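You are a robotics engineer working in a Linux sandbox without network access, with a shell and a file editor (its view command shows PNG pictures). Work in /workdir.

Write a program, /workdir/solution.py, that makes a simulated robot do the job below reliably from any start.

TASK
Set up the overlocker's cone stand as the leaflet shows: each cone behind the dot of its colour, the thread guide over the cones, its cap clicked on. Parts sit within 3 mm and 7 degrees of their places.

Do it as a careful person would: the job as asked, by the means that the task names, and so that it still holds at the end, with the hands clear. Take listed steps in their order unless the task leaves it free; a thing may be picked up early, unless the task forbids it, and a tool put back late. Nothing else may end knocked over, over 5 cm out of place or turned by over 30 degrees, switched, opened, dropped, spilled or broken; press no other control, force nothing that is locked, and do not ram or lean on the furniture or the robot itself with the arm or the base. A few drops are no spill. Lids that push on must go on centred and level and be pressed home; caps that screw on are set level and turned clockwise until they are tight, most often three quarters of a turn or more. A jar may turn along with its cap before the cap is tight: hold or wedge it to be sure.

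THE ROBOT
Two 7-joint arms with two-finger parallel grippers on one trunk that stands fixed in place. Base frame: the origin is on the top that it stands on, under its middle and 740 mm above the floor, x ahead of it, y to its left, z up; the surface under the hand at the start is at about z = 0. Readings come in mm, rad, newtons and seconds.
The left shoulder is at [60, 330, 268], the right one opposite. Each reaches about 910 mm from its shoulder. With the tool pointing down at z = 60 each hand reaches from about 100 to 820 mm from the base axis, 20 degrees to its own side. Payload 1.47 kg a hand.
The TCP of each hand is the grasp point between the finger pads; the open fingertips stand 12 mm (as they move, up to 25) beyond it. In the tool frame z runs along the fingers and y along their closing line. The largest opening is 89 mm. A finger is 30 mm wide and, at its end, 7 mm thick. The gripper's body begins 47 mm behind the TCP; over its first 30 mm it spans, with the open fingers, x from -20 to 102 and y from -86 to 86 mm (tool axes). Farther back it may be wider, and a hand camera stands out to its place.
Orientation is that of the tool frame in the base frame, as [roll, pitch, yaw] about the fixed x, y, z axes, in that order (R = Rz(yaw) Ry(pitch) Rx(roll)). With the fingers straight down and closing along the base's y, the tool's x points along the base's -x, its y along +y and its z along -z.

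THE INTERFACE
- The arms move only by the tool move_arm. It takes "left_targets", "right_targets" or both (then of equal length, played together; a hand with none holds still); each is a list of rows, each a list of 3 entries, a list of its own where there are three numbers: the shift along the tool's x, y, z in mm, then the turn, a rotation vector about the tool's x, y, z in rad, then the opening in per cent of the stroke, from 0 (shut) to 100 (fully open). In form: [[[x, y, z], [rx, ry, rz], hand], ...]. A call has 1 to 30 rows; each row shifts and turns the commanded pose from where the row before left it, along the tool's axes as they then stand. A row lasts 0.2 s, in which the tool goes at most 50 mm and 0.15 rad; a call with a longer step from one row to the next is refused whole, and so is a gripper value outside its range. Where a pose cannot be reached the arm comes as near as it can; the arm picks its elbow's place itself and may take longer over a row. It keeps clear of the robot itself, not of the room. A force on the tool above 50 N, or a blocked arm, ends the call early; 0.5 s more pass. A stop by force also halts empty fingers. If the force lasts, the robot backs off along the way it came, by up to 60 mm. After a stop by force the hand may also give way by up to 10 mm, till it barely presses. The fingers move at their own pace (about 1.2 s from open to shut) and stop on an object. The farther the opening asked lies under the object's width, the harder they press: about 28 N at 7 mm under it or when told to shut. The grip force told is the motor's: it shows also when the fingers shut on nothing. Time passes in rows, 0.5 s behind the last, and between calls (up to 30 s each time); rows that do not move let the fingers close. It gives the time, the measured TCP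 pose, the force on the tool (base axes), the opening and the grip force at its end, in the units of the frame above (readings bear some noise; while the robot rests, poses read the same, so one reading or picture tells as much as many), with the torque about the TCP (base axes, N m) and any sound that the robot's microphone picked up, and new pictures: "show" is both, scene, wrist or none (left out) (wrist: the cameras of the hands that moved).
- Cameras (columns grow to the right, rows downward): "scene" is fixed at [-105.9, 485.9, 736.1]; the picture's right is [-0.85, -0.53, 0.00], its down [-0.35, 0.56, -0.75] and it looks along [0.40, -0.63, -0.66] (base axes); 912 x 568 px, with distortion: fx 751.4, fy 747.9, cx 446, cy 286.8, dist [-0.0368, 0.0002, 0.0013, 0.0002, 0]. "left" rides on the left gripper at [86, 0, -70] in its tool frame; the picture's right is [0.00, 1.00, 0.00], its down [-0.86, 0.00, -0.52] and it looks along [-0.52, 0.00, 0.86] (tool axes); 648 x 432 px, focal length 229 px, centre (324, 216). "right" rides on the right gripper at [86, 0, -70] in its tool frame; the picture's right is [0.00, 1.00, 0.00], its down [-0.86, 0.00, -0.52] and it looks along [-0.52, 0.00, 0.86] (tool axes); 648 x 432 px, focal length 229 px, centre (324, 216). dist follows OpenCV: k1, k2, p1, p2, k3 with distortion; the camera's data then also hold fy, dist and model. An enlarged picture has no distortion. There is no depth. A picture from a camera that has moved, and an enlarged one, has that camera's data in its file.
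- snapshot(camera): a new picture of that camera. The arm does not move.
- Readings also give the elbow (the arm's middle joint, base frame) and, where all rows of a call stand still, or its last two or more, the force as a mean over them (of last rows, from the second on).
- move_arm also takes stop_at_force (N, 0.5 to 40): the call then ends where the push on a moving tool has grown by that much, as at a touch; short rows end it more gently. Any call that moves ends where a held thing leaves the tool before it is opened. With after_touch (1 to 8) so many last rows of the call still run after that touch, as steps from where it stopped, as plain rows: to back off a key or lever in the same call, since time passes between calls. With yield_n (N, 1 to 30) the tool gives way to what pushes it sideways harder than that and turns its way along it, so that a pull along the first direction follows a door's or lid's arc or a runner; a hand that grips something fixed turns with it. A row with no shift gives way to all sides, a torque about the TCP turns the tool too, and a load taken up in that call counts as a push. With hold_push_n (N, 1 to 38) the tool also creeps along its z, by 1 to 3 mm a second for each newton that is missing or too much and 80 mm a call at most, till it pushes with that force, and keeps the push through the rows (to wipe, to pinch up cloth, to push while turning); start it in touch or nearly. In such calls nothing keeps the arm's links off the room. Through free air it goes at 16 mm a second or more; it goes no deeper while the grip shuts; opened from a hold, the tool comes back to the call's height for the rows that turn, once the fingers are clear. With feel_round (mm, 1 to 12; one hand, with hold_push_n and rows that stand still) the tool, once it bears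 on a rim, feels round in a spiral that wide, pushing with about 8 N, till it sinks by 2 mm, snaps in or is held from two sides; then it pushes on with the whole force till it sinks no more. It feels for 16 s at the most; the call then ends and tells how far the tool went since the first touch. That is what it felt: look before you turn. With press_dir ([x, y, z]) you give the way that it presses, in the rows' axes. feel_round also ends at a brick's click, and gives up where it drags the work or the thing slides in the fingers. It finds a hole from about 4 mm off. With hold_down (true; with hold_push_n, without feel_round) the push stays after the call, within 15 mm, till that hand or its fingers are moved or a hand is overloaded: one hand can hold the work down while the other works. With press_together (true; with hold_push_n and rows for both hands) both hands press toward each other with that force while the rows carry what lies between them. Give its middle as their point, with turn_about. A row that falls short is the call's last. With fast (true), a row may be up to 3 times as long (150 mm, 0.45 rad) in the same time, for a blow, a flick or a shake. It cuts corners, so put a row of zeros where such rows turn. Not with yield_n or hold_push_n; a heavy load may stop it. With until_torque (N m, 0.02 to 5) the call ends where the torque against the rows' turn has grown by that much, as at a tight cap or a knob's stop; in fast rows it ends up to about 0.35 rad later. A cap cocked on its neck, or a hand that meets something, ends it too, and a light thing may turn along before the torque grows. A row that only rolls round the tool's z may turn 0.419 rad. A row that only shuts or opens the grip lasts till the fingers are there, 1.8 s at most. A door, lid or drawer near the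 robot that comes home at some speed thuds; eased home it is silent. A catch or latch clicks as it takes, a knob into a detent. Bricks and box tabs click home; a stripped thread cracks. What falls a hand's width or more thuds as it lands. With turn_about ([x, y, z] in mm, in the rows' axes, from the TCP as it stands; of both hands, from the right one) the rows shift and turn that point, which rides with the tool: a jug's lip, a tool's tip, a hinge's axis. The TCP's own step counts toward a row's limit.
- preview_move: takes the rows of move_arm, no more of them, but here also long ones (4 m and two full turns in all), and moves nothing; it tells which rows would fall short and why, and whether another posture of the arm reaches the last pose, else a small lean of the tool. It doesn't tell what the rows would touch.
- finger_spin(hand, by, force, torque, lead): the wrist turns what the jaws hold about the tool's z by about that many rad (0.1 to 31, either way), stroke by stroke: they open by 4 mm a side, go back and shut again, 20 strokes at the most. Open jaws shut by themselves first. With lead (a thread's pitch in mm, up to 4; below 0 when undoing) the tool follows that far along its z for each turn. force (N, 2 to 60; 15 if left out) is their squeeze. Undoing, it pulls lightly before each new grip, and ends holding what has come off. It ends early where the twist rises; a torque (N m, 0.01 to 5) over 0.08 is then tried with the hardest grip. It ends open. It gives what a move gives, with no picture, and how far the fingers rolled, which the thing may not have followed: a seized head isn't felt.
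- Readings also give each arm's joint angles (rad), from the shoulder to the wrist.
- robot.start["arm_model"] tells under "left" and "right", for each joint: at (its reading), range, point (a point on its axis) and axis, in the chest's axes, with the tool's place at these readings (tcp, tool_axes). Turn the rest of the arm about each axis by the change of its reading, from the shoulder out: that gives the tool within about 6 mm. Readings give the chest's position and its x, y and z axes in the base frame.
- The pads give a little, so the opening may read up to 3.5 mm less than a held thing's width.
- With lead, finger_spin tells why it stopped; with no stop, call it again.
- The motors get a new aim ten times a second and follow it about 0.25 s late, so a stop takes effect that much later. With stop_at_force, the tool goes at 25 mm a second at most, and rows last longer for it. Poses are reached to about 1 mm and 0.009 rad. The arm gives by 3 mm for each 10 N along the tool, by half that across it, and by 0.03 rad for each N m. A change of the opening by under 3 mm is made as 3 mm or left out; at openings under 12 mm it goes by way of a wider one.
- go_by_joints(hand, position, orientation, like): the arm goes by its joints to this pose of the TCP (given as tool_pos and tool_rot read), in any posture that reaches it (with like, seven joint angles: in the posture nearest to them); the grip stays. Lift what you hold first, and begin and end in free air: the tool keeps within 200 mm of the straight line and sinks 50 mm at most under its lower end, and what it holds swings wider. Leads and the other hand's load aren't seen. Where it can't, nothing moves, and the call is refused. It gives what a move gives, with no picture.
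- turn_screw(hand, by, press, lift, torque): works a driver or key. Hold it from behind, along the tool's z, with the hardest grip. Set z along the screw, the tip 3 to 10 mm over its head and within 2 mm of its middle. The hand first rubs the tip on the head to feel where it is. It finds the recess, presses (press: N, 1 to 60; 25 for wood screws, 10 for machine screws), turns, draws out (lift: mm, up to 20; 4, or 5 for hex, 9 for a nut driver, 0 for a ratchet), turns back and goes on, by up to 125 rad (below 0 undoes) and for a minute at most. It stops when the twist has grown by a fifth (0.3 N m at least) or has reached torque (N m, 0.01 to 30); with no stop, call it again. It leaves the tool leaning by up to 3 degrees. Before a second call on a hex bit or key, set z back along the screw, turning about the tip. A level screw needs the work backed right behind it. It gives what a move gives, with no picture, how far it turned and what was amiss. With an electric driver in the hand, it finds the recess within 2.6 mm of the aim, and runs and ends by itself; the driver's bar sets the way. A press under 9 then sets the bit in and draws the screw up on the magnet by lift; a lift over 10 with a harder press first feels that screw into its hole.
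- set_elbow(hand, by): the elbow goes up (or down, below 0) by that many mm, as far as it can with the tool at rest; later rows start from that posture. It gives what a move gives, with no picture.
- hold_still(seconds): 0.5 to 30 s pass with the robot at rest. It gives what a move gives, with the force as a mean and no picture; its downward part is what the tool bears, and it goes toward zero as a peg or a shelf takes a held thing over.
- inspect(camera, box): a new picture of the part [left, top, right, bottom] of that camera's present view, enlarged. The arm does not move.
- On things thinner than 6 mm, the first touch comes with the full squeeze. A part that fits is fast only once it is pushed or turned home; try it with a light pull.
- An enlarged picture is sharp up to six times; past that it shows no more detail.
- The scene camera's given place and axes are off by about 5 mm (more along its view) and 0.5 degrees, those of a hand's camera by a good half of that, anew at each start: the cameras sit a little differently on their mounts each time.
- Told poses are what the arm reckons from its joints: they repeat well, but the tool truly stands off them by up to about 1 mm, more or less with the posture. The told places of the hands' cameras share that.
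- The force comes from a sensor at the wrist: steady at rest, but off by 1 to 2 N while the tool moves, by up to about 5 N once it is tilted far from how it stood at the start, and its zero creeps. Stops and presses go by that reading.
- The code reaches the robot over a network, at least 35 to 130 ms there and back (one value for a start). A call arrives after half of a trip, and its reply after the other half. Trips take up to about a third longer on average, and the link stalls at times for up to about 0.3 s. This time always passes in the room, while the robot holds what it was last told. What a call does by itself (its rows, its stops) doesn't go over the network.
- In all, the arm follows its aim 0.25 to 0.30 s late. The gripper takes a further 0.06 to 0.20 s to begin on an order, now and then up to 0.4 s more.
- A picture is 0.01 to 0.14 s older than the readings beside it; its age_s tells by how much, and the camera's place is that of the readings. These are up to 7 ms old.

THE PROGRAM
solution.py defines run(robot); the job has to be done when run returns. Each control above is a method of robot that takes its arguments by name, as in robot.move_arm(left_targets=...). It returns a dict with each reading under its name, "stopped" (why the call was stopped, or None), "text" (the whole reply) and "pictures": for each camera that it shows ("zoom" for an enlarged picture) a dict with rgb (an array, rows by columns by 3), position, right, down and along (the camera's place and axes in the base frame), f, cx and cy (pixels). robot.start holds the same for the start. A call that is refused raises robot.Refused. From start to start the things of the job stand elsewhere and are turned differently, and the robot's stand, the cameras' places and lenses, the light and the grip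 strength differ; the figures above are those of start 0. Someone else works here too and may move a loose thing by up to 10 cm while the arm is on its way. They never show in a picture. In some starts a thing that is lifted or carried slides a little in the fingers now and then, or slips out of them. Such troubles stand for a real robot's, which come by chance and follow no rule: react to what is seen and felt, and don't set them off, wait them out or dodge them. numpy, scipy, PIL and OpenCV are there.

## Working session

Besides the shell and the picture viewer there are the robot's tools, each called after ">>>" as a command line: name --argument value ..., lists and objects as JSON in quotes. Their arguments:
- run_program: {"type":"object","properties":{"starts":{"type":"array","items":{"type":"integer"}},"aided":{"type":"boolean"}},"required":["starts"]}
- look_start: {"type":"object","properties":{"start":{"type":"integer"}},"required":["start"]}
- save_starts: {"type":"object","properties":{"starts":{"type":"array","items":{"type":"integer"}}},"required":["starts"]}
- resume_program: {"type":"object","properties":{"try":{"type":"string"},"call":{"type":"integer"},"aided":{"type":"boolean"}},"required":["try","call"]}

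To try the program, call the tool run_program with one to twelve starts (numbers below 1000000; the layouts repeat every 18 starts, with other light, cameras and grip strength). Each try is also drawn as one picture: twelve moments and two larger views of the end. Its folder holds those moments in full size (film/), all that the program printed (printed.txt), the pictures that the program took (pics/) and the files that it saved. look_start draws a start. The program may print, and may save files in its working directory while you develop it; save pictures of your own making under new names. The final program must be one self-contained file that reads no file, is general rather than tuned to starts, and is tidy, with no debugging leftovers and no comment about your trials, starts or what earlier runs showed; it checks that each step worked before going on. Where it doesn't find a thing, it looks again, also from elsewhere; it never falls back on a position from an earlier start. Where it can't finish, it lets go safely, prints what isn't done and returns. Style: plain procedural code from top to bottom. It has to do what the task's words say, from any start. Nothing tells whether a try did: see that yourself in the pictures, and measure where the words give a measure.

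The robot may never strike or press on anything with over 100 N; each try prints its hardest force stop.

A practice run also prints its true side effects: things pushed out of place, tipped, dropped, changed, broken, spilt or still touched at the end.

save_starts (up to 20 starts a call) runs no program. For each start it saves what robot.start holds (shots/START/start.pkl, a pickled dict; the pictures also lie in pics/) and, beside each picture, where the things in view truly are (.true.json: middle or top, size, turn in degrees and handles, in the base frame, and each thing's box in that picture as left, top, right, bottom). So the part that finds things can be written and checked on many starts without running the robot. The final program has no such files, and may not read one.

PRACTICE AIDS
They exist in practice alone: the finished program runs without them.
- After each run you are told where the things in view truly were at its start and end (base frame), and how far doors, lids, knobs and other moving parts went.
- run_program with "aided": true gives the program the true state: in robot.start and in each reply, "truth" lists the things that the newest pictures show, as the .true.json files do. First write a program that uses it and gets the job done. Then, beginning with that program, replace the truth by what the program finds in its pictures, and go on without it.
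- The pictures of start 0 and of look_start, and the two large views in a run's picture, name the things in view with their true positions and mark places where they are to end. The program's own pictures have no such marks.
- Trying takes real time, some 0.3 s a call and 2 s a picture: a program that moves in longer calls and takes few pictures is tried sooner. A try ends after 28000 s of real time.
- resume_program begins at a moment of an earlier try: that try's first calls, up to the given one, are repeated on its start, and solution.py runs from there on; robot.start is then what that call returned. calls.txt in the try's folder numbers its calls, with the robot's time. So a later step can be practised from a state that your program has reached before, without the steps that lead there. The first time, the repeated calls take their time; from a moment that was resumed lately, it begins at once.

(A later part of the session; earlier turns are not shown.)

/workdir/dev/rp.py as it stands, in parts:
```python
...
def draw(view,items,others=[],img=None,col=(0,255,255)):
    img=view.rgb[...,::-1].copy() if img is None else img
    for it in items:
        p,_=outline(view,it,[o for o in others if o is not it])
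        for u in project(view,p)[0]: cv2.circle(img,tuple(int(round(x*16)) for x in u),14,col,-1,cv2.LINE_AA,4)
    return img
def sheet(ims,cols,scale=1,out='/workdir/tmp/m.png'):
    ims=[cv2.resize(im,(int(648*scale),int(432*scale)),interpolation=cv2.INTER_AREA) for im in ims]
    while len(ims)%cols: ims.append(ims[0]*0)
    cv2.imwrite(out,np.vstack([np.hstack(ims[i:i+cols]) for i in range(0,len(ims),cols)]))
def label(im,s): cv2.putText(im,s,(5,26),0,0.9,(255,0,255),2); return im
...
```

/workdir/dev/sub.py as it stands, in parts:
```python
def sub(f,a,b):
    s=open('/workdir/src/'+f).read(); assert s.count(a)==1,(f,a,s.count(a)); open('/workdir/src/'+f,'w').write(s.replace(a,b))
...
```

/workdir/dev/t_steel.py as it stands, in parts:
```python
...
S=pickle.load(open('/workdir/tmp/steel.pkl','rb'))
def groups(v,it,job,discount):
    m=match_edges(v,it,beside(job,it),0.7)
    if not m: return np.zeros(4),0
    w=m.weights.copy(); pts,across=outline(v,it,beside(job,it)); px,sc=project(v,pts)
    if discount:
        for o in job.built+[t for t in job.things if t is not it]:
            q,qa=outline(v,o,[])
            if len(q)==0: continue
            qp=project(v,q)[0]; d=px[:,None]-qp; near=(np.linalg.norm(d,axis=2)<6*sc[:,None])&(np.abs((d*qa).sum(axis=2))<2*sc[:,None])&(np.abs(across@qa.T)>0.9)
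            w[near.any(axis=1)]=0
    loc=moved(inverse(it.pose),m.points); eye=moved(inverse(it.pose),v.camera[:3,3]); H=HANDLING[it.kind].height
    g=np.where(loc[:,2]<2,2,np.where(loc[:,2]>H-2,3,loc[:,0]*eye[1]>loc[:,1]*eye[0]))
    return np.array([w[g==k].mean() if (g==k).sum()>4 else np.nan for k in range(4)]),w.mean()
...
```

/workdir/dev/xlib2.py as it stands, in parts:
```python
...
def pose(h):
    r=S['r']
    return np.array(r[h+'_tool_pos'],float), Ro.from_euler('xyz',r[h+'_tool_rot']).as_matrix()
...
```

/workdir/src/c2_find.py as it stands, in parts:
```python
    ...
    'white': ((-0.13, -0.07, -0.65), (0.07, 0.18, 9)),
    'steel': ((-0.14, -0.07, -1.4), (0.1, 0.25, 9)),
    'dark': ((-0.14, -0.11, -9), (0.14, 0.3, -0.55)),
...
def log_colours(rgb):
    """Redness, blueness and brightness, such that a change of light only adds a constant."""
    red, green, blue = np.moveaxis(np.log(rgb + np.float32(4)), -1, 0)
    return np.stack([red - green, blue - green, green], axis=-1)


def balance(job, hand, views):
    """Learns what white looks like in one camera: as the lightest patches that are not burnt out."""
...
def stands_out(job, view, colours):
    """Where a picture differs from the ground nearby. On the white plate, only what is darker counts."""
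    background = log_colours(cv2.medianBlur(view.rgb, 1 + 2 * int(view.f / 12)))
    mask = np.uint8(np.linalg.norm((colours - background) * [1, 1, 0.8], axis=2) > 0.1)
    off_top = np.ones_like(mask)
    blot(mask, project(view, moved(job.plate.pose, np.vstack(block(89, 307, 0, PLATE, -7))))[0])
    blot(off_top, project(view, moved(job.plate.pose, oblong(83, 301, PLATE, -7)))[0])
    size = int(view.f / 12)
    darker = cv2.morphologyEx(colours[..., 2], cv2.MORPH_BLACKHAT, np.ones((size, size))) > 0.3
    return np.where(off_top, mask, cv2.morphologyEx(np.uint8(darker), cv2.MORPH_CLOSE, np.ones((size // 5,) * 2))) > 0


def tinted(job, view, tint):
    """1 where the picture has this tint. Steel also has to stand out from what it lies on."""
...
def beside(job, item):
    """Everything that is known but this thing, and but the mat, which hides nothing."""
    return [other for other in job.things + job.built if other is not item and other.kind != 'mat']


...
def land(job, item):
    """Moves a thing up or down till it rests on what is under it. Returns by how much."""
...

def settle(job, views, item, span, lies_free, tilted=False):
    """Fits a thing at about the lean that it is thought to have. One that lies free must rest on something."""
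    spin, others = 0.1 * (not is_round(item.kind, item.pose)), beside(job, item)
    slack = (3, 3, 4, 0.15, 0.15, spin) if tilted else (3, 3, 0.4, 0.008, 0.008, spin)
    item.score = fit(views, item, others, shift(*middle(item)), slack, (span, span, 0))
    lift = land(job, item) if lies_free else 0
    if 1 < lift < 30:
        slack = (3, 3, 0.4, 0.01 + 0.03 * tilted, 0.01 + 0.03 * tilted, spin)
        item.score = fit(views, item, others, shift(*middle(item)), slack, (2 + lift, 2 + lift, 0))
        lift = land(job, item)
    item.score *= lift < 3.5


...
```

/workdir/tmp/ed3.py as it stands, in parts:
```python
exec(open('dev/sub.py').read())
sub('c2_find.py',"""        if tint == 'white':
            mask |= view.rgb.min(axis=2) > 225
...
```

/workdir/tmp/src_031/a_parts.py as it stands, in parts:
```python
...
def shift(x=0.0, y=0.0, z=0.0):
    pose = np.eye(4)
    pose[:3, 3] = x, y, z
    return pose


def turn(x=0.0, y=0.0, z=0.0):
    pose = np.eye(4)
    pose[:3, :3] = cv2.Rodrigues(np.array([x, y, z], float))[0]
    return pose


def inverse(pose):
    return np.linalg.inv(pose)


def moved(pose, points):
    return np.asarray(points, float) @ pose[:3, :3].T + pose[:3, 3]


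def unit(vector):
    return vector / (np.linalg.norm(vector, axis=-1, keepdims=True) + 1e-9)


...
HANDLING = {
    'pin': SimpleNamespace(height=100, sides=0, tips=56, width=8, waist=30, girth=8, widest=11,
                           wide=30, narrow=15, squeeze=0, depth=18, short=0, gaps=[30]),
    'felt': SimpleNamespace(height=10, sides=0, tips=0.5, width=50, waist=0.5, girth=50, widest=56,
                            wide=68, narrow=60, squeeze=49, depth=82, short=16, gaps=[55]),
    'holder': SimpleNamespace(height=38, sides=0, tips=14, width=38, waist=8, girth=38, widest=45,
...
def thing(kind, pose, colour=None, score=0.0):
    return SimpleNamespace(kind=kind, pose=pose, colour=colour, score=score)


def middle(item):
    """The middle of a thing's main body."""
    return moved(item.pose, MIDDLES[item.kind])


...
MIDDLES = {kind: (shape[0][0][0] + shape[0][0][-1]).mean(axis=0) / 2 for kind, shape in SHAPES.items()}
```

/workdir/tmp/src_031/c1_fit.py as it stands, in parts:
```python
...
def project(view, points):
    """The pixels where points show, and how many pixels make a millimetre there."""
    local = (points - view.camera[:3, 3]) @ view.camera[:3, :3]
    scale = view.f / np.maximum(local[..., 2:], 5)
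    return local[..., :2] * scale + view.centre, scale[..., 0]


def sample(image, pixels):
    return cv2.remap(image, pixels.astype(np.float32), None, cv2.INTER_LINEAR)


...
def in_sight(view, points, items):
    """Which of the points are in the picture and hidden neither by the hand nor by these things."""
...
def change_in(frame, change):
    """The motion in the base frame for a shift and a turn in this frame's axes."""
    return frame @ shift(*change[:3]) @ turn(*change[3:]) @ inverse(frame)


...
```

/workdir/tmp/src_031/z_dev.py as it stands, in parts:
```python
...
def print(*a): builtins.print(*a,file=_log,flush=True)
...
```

View /workdir/tmp/m.png

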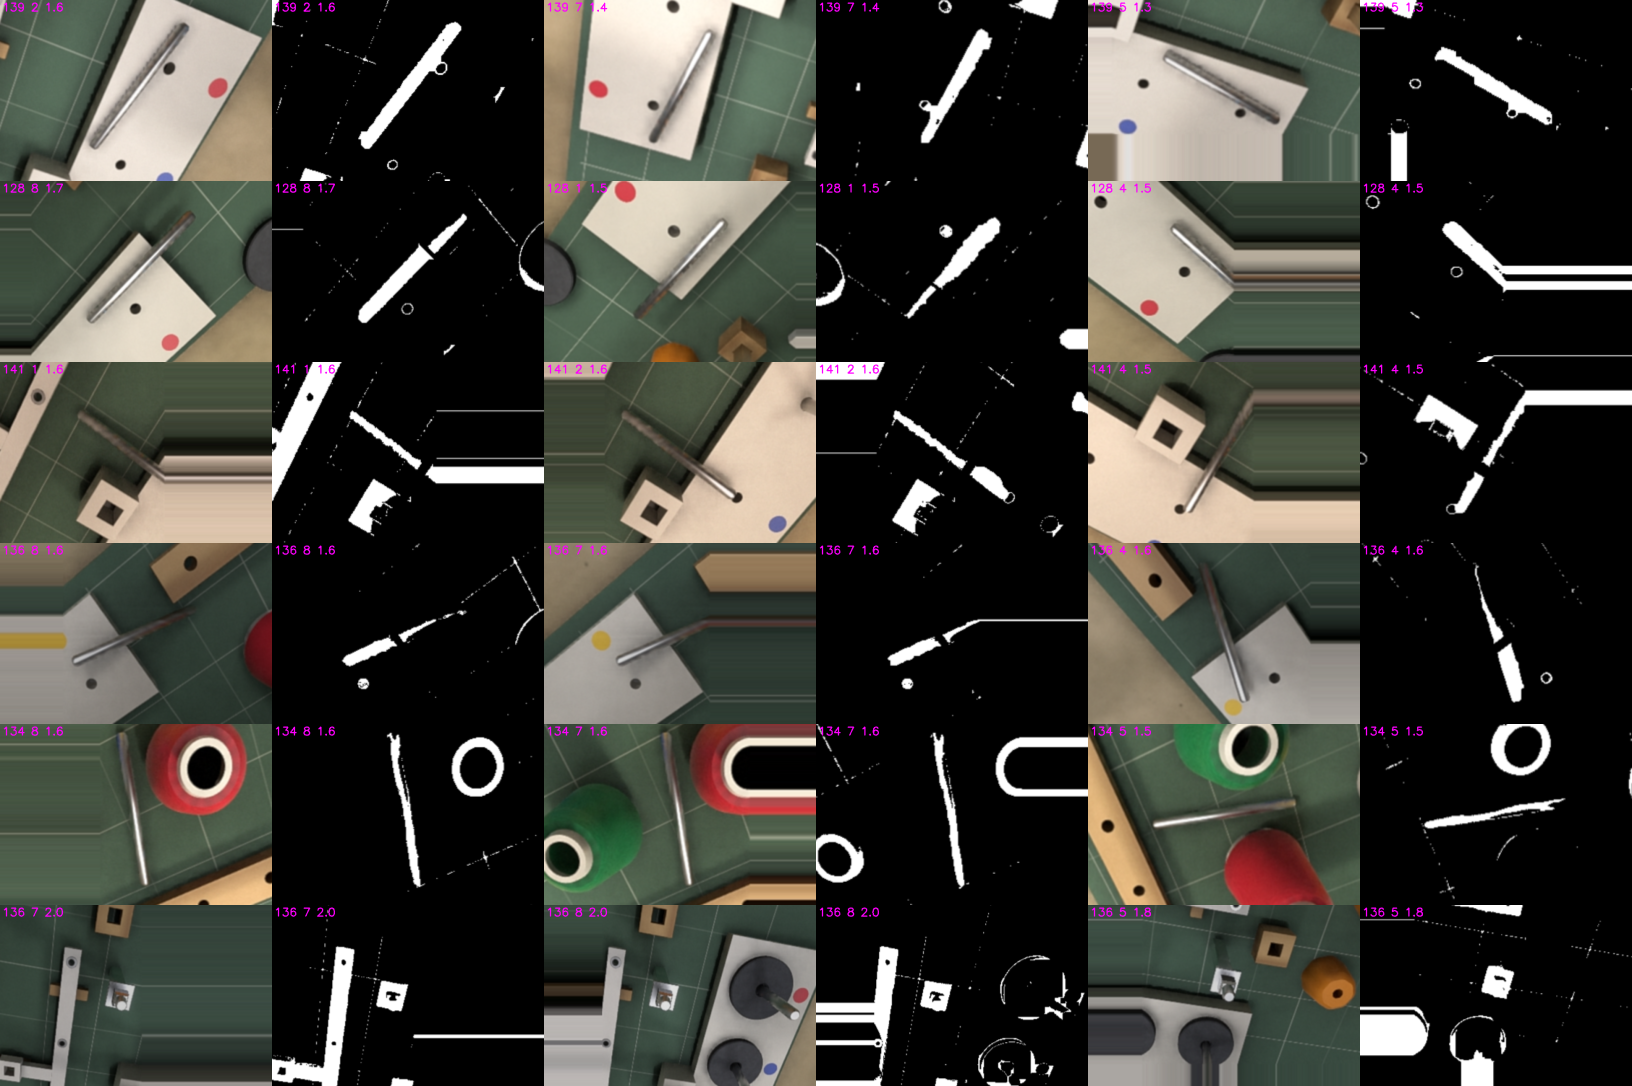

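```bash
cd /workdir && export OMP_NUM_THREADS=1 OPENBLAS_NUM_THREADS=1 && python3 - <<'E'
exec(open('dev/sub.py').read())
sub('c2_find.py',"""    background = log_colours(cv2.medianBlur(view.rgb, 1 + 2 * int(view.f / 12)))
    mask = np.uint8(""","""    size = 1 + 2 * int(view.f / 12)
    background = log_colours(cv2.medianBlur(view.rgb, size))
    mask = np.uint8(""")
sub('c2_find.py',"""    size = int(view.f / 12)
""","")
sub('c2_find.py',"np.ones((size // 5,) * 2)","np.ones((size // 9,) * 2)")
sub('c2_find.py',"'steel': ((-0.14, -0.07, -1.4), (0.1, 0.25, 9))","'steel': ((-0.14, -0.07, -1.6), (0.2, 0.25, 9))")
sub('c2_find.py',"""def settle(job""",'''def lay(job, rod):
    """Tips a fallen pin or mast about its middle till it rests as low as it can."""
    across = unit(np.cross(rod.pose[:3, 2], [0, 0, 1]))
    for step in (0.09, 0.02):
        trials = [thing(rod.kind, change_in(shift(*middle(rod)), (0, 0, 0, *across * step * count)) @ rod.pose)
                  for count in range(-4, 5)]
        for trial in trials:
            land(job, trial)
        rod.pose = min(trials, key=lambda trial: middle(trial)[2]).pose


def fit_rod(job, views, rod):
    """Fits a fallen pin or mast by its tint, as its edges are faint.

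    Returns how much more of it shows as steel than of the ground round it, 0 to 1.
    """
    length, half = HANDLING[rod.kind].height, HANDLING[rod.kind].girth / 2
    ahead, aside = (grid.ravel() for grid in np.meshgrid(np.linspace(-0.15, 1.15, 27), [-half - 6, -2, 0, 2, half + 6]))
    inside = (np.abs(ahead - 0.5) < 0.49) & (np.abs(aside) < half)
    for step in (4, 2.5, 1):
        lay(job, rod)
        across = unit(np.cross(rod.pose[:3, 2], [0, 0, 1]))
        points = rod.pose[:3, 3] + np.outer(ahead * length, rod.pose[:3, 2]) + np.outer(aside, across)
        frame = shift(*middle(rod)) @ turn(z=np.arctan2(across[1], across[0]))
        motions = np.array([change_in(frame, (0.6 * step * x, 1.5 * step * y, 0, 0, 0, 0.015 * step * yaw))
                            for x in range(-4, 5) for y in range(-6, 7) for yaw in range(-4, 5)])
        tried = points @ motions[:, :3, :3].transpose(0, 2, 1) + motions[:, None, :3, 3]
        seen = np.array([in_sight(view, points, beside(job, rod)) for view in views]).reshape(-1, len(points))
        shown = sum(sample(tinted(job, view, 'steel'), project(view, tried)[0]) * mask for view, mask in zip(views, seen))
        weights = inside / max(seen[:, inside].sum(), 0.7 * inside.sum()) - ~inside / max(seen[:, ~inside].sum(), 1)
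        scores = cv2.blur(np.reshape(shown @ weights if views else np.zeros(len(tried)), (9, 13, 9)), (3, 1))
        rod.pose = motions[scores.argmax()] @ rod.pose
    lay(job, rod)
    return max(0.0, scores.max())


def settle(job''')
E
cat > dev/t_rod.py <<'E'
exec(open('/workdir/dev/t_steel.py').read().split('def groups')[0])
np.set_printoptions(precision=2)
ims=[]; rng=np.random.default_rng(0)
for tag,d,b in S:
    job,v,it=pickle.loads(b); v.tints={}
    if not job.whites: balance(job,v.hand,[v])
    job.things=[t for t in job.things if t is not it]
    ref=thing(it.kind,it.pose); es=it.score
    it.pose=change_in(shift(*middle(it)),(*rng.normal(0,5,2),0,0,0,rng.normal(0,.07)))@it.pose
    t=time.process_time(); c=fit_rod(job,[v],it); t=time.process_time()-t
    e=moved(inverse(ref.pose),middle(it))-MIDDLES[it.kind]
    print(tag,d,it.kind,'edge %.2f cover %.2f off %.1f along %.1f ang %.2f %.1fs'%(es,c,np.hypot(*e[:2]),e[2],np.arccos(min(1,it.pose[:3,2]@ref.pose[:3,2])),t))
    q,s=project(v,middle(it)); h=int(HANDLING[it.kind].height*.6*s)
    im=v.rgb[...,::-1].copy(); m=tinted(job,v,'steel')>0; im[m]=im[m]*0.6+[100,0,100]
    ims.append(label(cv2.resize(cv2.getRectSubPix(draw(v,[it],[],im),(3*h,2*h),tuple(map(float,q))),(648,432)),'%d %s %.2f'%(len(ims),tag[:2],c)))
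sheet(ims,8,0.33)
E
python3 dev/t_rod.py
```

```text
real 020_start3 pin edge 0.58 cover 0.96 off 2.7 along -0.6 ang 0.00 0.1s
real 020_start3 pin edge 0.52 cover 0.94 off 0.7 along -1.1 ang 0.04 0.1s
real 020_start3 pin edge 0.08 cover 0.17 off 12.0 along -23.8 ang 0.25 0.1s
real 020_start3 pin edge 0.40 cover 0.94 off 3.0 along -0.0 ang 0.09 0.1s
real 020_start3 pin edge 0.56 cover 0.73 off 1.3 along 12.4 ang 0.11 0.1s
real 020_start3 pin edge 0.51 cover 0.82 off 0.6 along -2.8 ang 0.07 0.1s
real 020_start3 pin edge 0.59 cover 0.77 off 0.8 along -7.6 ang 0.05 0.1s
real 020_start3 pin edge 0.52 cover 0.82 off 3.8 along 3.5 ang 0.05 0.1s
real 020_start3 pin edge 0.04 cover 0.13 off 12.2 along 9.8 ang 0.44 0.1s
real 020_start3 pin edge 0.46 cover 0.82 off 0.8 along 2.0 ang 0.08 0.1s
real 020_start3 pin edge 0.24 cover 0.20 off 15.5 along -7.6 ang 0.32 0.1s
real 020_start3 pin edge 0.54 cover 0.81 off 0.6 along 1.2 ang 0.03 0.1s
real 020_start3 pin edge 0.56 cover 0.82 off 3.0 along 1.8 ang 0.02 0.1s
real 020_start3 pin edge 0.53 cover 0.81 off 1.4 along 2.1 ang 0.07 0.1s
real 020_start3 pin edge 0.44 cover 0.81 off 3.5 along 3.8 ang 0.06 0.1s
real 020_start3 pin edge 0.58 cover 0.80 off 0.7 along -2.8 ang 0.04 0.1s
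real 020_start3 pin edge 0.59 cover 0.97 off 0.1 along -1.3 ang 0.05 0.1s
real 020_start3 pin edge 0.50 cover 0.81 off 0.7 along 2.5 ang 0.07 0.1s
real 020_start3 pin edge 0.65 cover 0.70 off 2.5 along 2.1 ang 0.08 0.1s
real 020_start3 pin edge 0.56 cover 0.86 off 0.5 along 1.2 ang 0.05 0.1s
real 020_start3 pin edge 0.49 cover 0.74 off 3.0 along 5.5 ang 0.18 0.1s
real 020_start38 thick mast edge 0.30 cover 0.33 off 14.8 along 60.6 ang 0.48 0.1s
real 020_start38 thick mast edge 0.35 cover 0.63 off 25.2 along 45.0 ang 0.46 0.1s
real 020_start38 pin edge 0.39 cover 0.88 off 3.9 along 2.1 ang 0.08 0.1s
real 020_start38 thick mast edge 0.17 cover 0.79 off 3.2 along -2.9 ang 0.33 0.1s
real 020_start38 pin edge 0.48 cover 0.86 off 2.9 along 1.2 ang 0.01 0.1s
real 020_start38 thick mast edge 0.24 cover 0.78 off 12.7 along -4.7 ang 0.20 0.1s
real 020_start38 pin edge 0.31 cover 0.89 off 0.2 along -0.6 ang 0.08 0.1s
real 020_start44 pin edge 0.55 cover 0.94 off 1.5 along -2.4 ang 0.02 0.1s
real 020_start44 pin edge 0.52 cover 0.96 off 1.6 along -1.1 ang 0.04 0.1s
real 020_start44 pin edge 0.55 cover 0.96 off 2.1 along -0.4 ang 0.06 0.1s
real 020_start44 pin edge 0.56 cover 0.94 off 1.0 along 2.2 ang 0.03 0.1s
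real 020_start44 pin edge 0.52 cover 0.97 off 1.0 along 2.4 ang 0.05 0.1s
real 020_start44 pin edge 0.53 cover 0.95 off 1.9 along 3.0 ang 0.06 0.1s
real 020_start44 pin edge 0.53 cover 0.95 off 0.4 along 1.0 ang 0.06 0.1s
real 020_start44 pin edge 0.29 cover 0.21 off 16.7 along -7.1 ang 0.46 0.1s
real 020_start44 pin edge 0.07 cover 0.09 off 6.7 along 4.3 ang 0.25 0.1s
real 020_start44 pin edge 0.28 cover 0.82 off 25.0 along -14.9 ang 0.46 0.1s
real 020_start44 pin edge 0.55 cover 0.93 off 1.6 along -2.1 ang 0.02 0.1s
real 020_start44 pin edge 0.27 cover 0.68 off 22.2 along 4.4 ang 0.50 0.1s
real 020_start44 pin edge 0.48 cover 0.91 off 3.7 along 5.1 ang 0.01 0.1s
real 020_start44 pin edge 0.44 cover 0.92 off 1.9 along 0.4 ang 0.07 0.1s
real 020_start44 pin edge 0.55 cover 0.97 off 0.3 along 0.7 ang 0.04 0.1s
real 020_start44 pin edge 0.54 cover 0.95 off 1.4 along 2.8 ang 0.02 0.1s
real 020_start44 pin edge 0.45 cover 0.97 off 2.6 along 3.8 ang 0.05 0.1s
real 020_start44 pin edge 0.55 cover 0.96 off 0.3 along 0.6 ang 0.02 0.1s
real 020_start47 pin edge 0.53 cover 0.95 off 0.4 along -2.7 ang 0.05 0.1s
real 020_start47 pin edge 0.47 cover 0.97 off 1.0 along 0.4 ang 0.00 0.1s
real 020_start47 pin edge 0.49 cover 0.96 off 0.3 along 1.4 ang 0.04 0.1s
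real 020_start47 pin edge 0.46 cover 0.97 off 1.1 along 3.3 ang 0.03 0.1s
real 020_start47 pin edge 0.46 cover 0.96 off 1.2 along 1.7 ang 0.04 0.1s
real 020_start47 pin edge 0.50 cover 0.96 off 1.3 along 1.1 ang 0.07 0.1s
real 020_start47 pin edge 0.43 cover 0.82 off 0.6 along -0.4 ang 0.01 0.1s
real 020_start47 pin edge 0.48 cover 0.97 off 0.7 along 1.8 ang 0.04 0.1s
real 020_start47 pin edge 0.45 cover 0.92 off 2.7 along 1.9 ang 0.01 0.1s
real 020_start47 pin edge 0.47 cover 0.96 off 0.3 along 0.3 ang 0.09 0.1s
real 020_start47 pin edge 0.47 cover 0.86 off 0.9 along 0.8 ang 0.04 0.1s
real 020_start47 pin edge 0.45 cover 0.96 off 1.0 along 2.3 ang 0.02 0.1s
real 020_start47 pin edge 0.52 cover 0.93 off 2.8 along -0.4 ang 0.01 0.1s
real 020_start47 pin edge 0.50 cover 0.97 off 0.7 along 2.4 ang 0.05 0.1s
real 020_start47 pin edge 0.50 cover 0.98 off 1.4 along -2.2 ang 0.05 0.1s
real 020_start47 pin edge 0.37 cover 0.98 off 0.2 along 2.1 ang 0.01 0.1s
real 020_start47 pin edge 0.44 cover 0.88 off 2.9 along 0.9 ang 0.00 0.1s
real 020_start47 pin edge 0.55 cover 0.92 off 1.4 along 1.5 ang 0.03 0.1s
real 020_start47 pin edge 0.52 cover 0.91 off 2.3 along -1.2 ang 0.05 0.1s
real 020_start47 pin edge 0.29 cover 0.07 off 25.8 along 5.4 ang 0.00 0.1s
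real 020_start47 pin edge 0.53 cover 0.89 off 11.0 along 2.6 ang 0.20 0.1s
real 020_start47 pin edge 0.56 cover 0.85 off 11.3 along 3.2 ang 0.28 0.1s
real 020_start47 pin edge 0.54 cover 0.88 off 2.3 along -0.1 ang 0.03 0.1s
real 020_start47 pin edge 0.32 cover 0.42 off 13.1 along -2.2 ang 0.10 0.1s
phantom 029_start100:008 pin edge 0.51 cover 0.03 off 8.4 along -44.1 ang 0.78 0.1s
phantom 029_start100:019 pin edge 0.59 cover 0.01 off 9.6 along -53.2 ang 0.30 0.2s
phantom 029_start100:021 pin edge 0.41 cover 0.05 off 9.6 along -18.4 ang 0.21 0.2s
phantom 029_start100:035 pin edge 0.46 cover 0.02 off 19.6 along 43.1 ang 0.23 0.2s
phantom 029_start100:037 pin edge 0.49 cover 0.09 off 3.1 along 19.2 ang 0.02 0.2s
phantom 029_start100:039 pin edge 0.55 cover 0.00 off 7.3 along -56.0 ang 0.40 0.2s
phantom 029_start100:041 pin edge 0.58 cover 0.01 off 2.4 along 27.1 ang 0.14 0.2s
phantom 029_start100:050 pin edge 0.41 cover 0.00 off 31.1 along 49.0 ang 0.68 0.2s
phantom 029_start100:052 pin edge 0.57 cover 0.05 off 20.9 along -58.4 ang 0.44 0.2s
phantom 029_start91:011 pin edge 0.54 cover 0.11 off 7.3 along 15.4 ang 0.33 0.1s
phantom 029_start95:008 pin edge 0.49 cover 0.01 off 6.2 along -67.7 ang 0.19 0.1s
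phantom 029_start96:012 pin edge 0.45 cover 0.00 off 31.7 along -50.1 ang 0.45 0.1s
phantom 029_start96:015 pin edge 0.43 cover 0.03 off 39.6 along -3.8 ang 0.28 0.2s
phantom 029_start96:017 pin edge 0.49 cover 0.03 off 20.1 along -4.0 ang 0.37 0.2s
phantom 029_start96:022 pin edge 0.51 cover 0.01 off 18.3 along -5.1 ang 0.23 0.2s
phantom 029_start96:027 pin edge 0.84 cover 0.69 off 27.3 along 23.2 ang 0.17 0.2s
phantom 029_start97:008 pin edge 0.44 cover 0.23 off 8.9 along -38.6 ang 0.07 0.2s
phantom 029_start97:010 pin edge 0.49 cover 0.07 off 16.6 along -0.1 ang 0.21 0.1s
phantom 029_start97:013 pin edge 0.42 cover 0.02 off 3.2 along -48.6 ang 0.08 0.1s
phantom 029_start97:019 pin edge 0.71 cover 0.01 off 27.9 along 36.9 ang 0.27 0.1s
phantom 029_start97:026 pin edge 0.53 cover 0.02 off 6.4 along 31.3 ang 0.02 0.1s
phantom 030_start109:013 pin edge 0.47 cover 0.02 off 10.9 along 52.4 ang 0.41 0.2s
phantom 030_start109:015 pin edge 0.47 cover 0.08 off 25.7 along 2.0 ang 0.30 0.2s
phantom 030_start109:017 pin edge 0.51 cover 0.02 off 4.8 along 54.4 ang 0.40 0.2s
phantom 030_start109:023 pin edge 0.50 cover 0.02 off 12.5 along 36.4 ang 0.23 0.2s
phantom 030_start111:008 pin edge 0.61 cover 0.05 off 4.0 along -58.9 ang 0.10 0.2s
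phantom 030_start115:008 pin edge 0.50 cover 0.02 off 59.2 along 32.2 ang 0.41 0.2s
phantom 030_start115:014 pin edge 0.59 cover 0.06 off 2.0 along 16.0 ang 0.13 0.2s
phantom 030_start115:016 pin edge 0.57 cover 0.06 off 17.6 along 59.9 ang 0.53 0.1s
phantom 030_start115:038 pin edge 0.52 cover 0.02 off 23.5 along -27.1 ang 0.23 0.1s
phantom 030_start115:041 pin edge 0.41 cover 0.11 off 6.4 along 56.8 ang 0.43 0.2s
phantom 030_start117:008 pin edge 0.43 cover 0.21 off 23.6 along -8.0 ang 0.02 0.2s
phantom 030_start117:011 pin edge 0.42 cover 0.58 off 1.6 along 5.2 ang 0.13 0.2s
phantom 030_start117:017 pin edge 0.41 cover 0.03 off 46.7 along 38.5 ang 0.35 0.2s
phantom 030_start117:023 pin edge 0.46 cover 0.01 off 32.5 along -51.2 ang 0.15 0.2s
phantom 030_start117:029 pin edge 0.44 cover 0.60 off 24.3 along -49.1 ang 0.23 0.2s
phantom 030_start117:031 pin edge 0.51 cover 0.11 off 36.2 along 65.8 ang 0.33 0.2s
phantom 030_start117:033 pin edge 0.45 cover 0.11 off 9.1 along 3.5 ang 0.28 0.2s
phantom 030_start117:035 pin edge 0.80 cover 0.11 off 31.2 along -32.2 ang 0.28 0.2s
phantom 030_start117:040 pin edge 0.50 cover 0.03 off 2.1 along -49.2 ang 0.23 0.2s
phantom 030_start117:043 pin edge 0.42 cover 0.24 off 6.4 along 59.7 ang 0.13 0.2s
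phantom 030_start117:046 pin edge 0.41 cover 0.10 off 3.7 along 54.5 ang 0.20 0.2s
phantom 030_start120:011 pin edge 0.44 cover 0.00 off 30.0 along -67.0 ang 0.44 0.1s
phantom 030_start120:014 pin edge 0.44 cover 0.01 off 19.5 along -41.3 ang 0.04 0.2s
phantom 030_start120:017 pin edge 0.41 cover 0.00 off 25.2 along -61.9 ang 0.58 0.2s
phantom 030_start120:020 pin edge 0.73 cover 0.00 off 25.9 along 44.7 ang 0.41 0.2s
phantom 030_start120:037 pin edge 0.57 cover 0.04 off 19.2 along 30.1 ang 0.27 0.2s
phantom 030_start120:045 pin edge 0.45 cover 0.00 off 14.2 along 63.7 ang 0.19 0.2s
phantom 030_start120:048 pin edge 0.41 cover 0.01 off 33.0 along 24.1 ang 0.30 0.2s
phantom 030_start120:058 pin edge 0.47 cover 0.00 off 26.7 along -50.5 ang 0.16 0.1s
phantom 030_start120:060 pin edge 0.43 cover 0.00 off 30.9 along 29.3 ang 0.26 0.2s
phantom 030_start120:068 pin edge 0.41 cover 0.14 off 13.8 along 0.8 ang 0.18 0.1s
```

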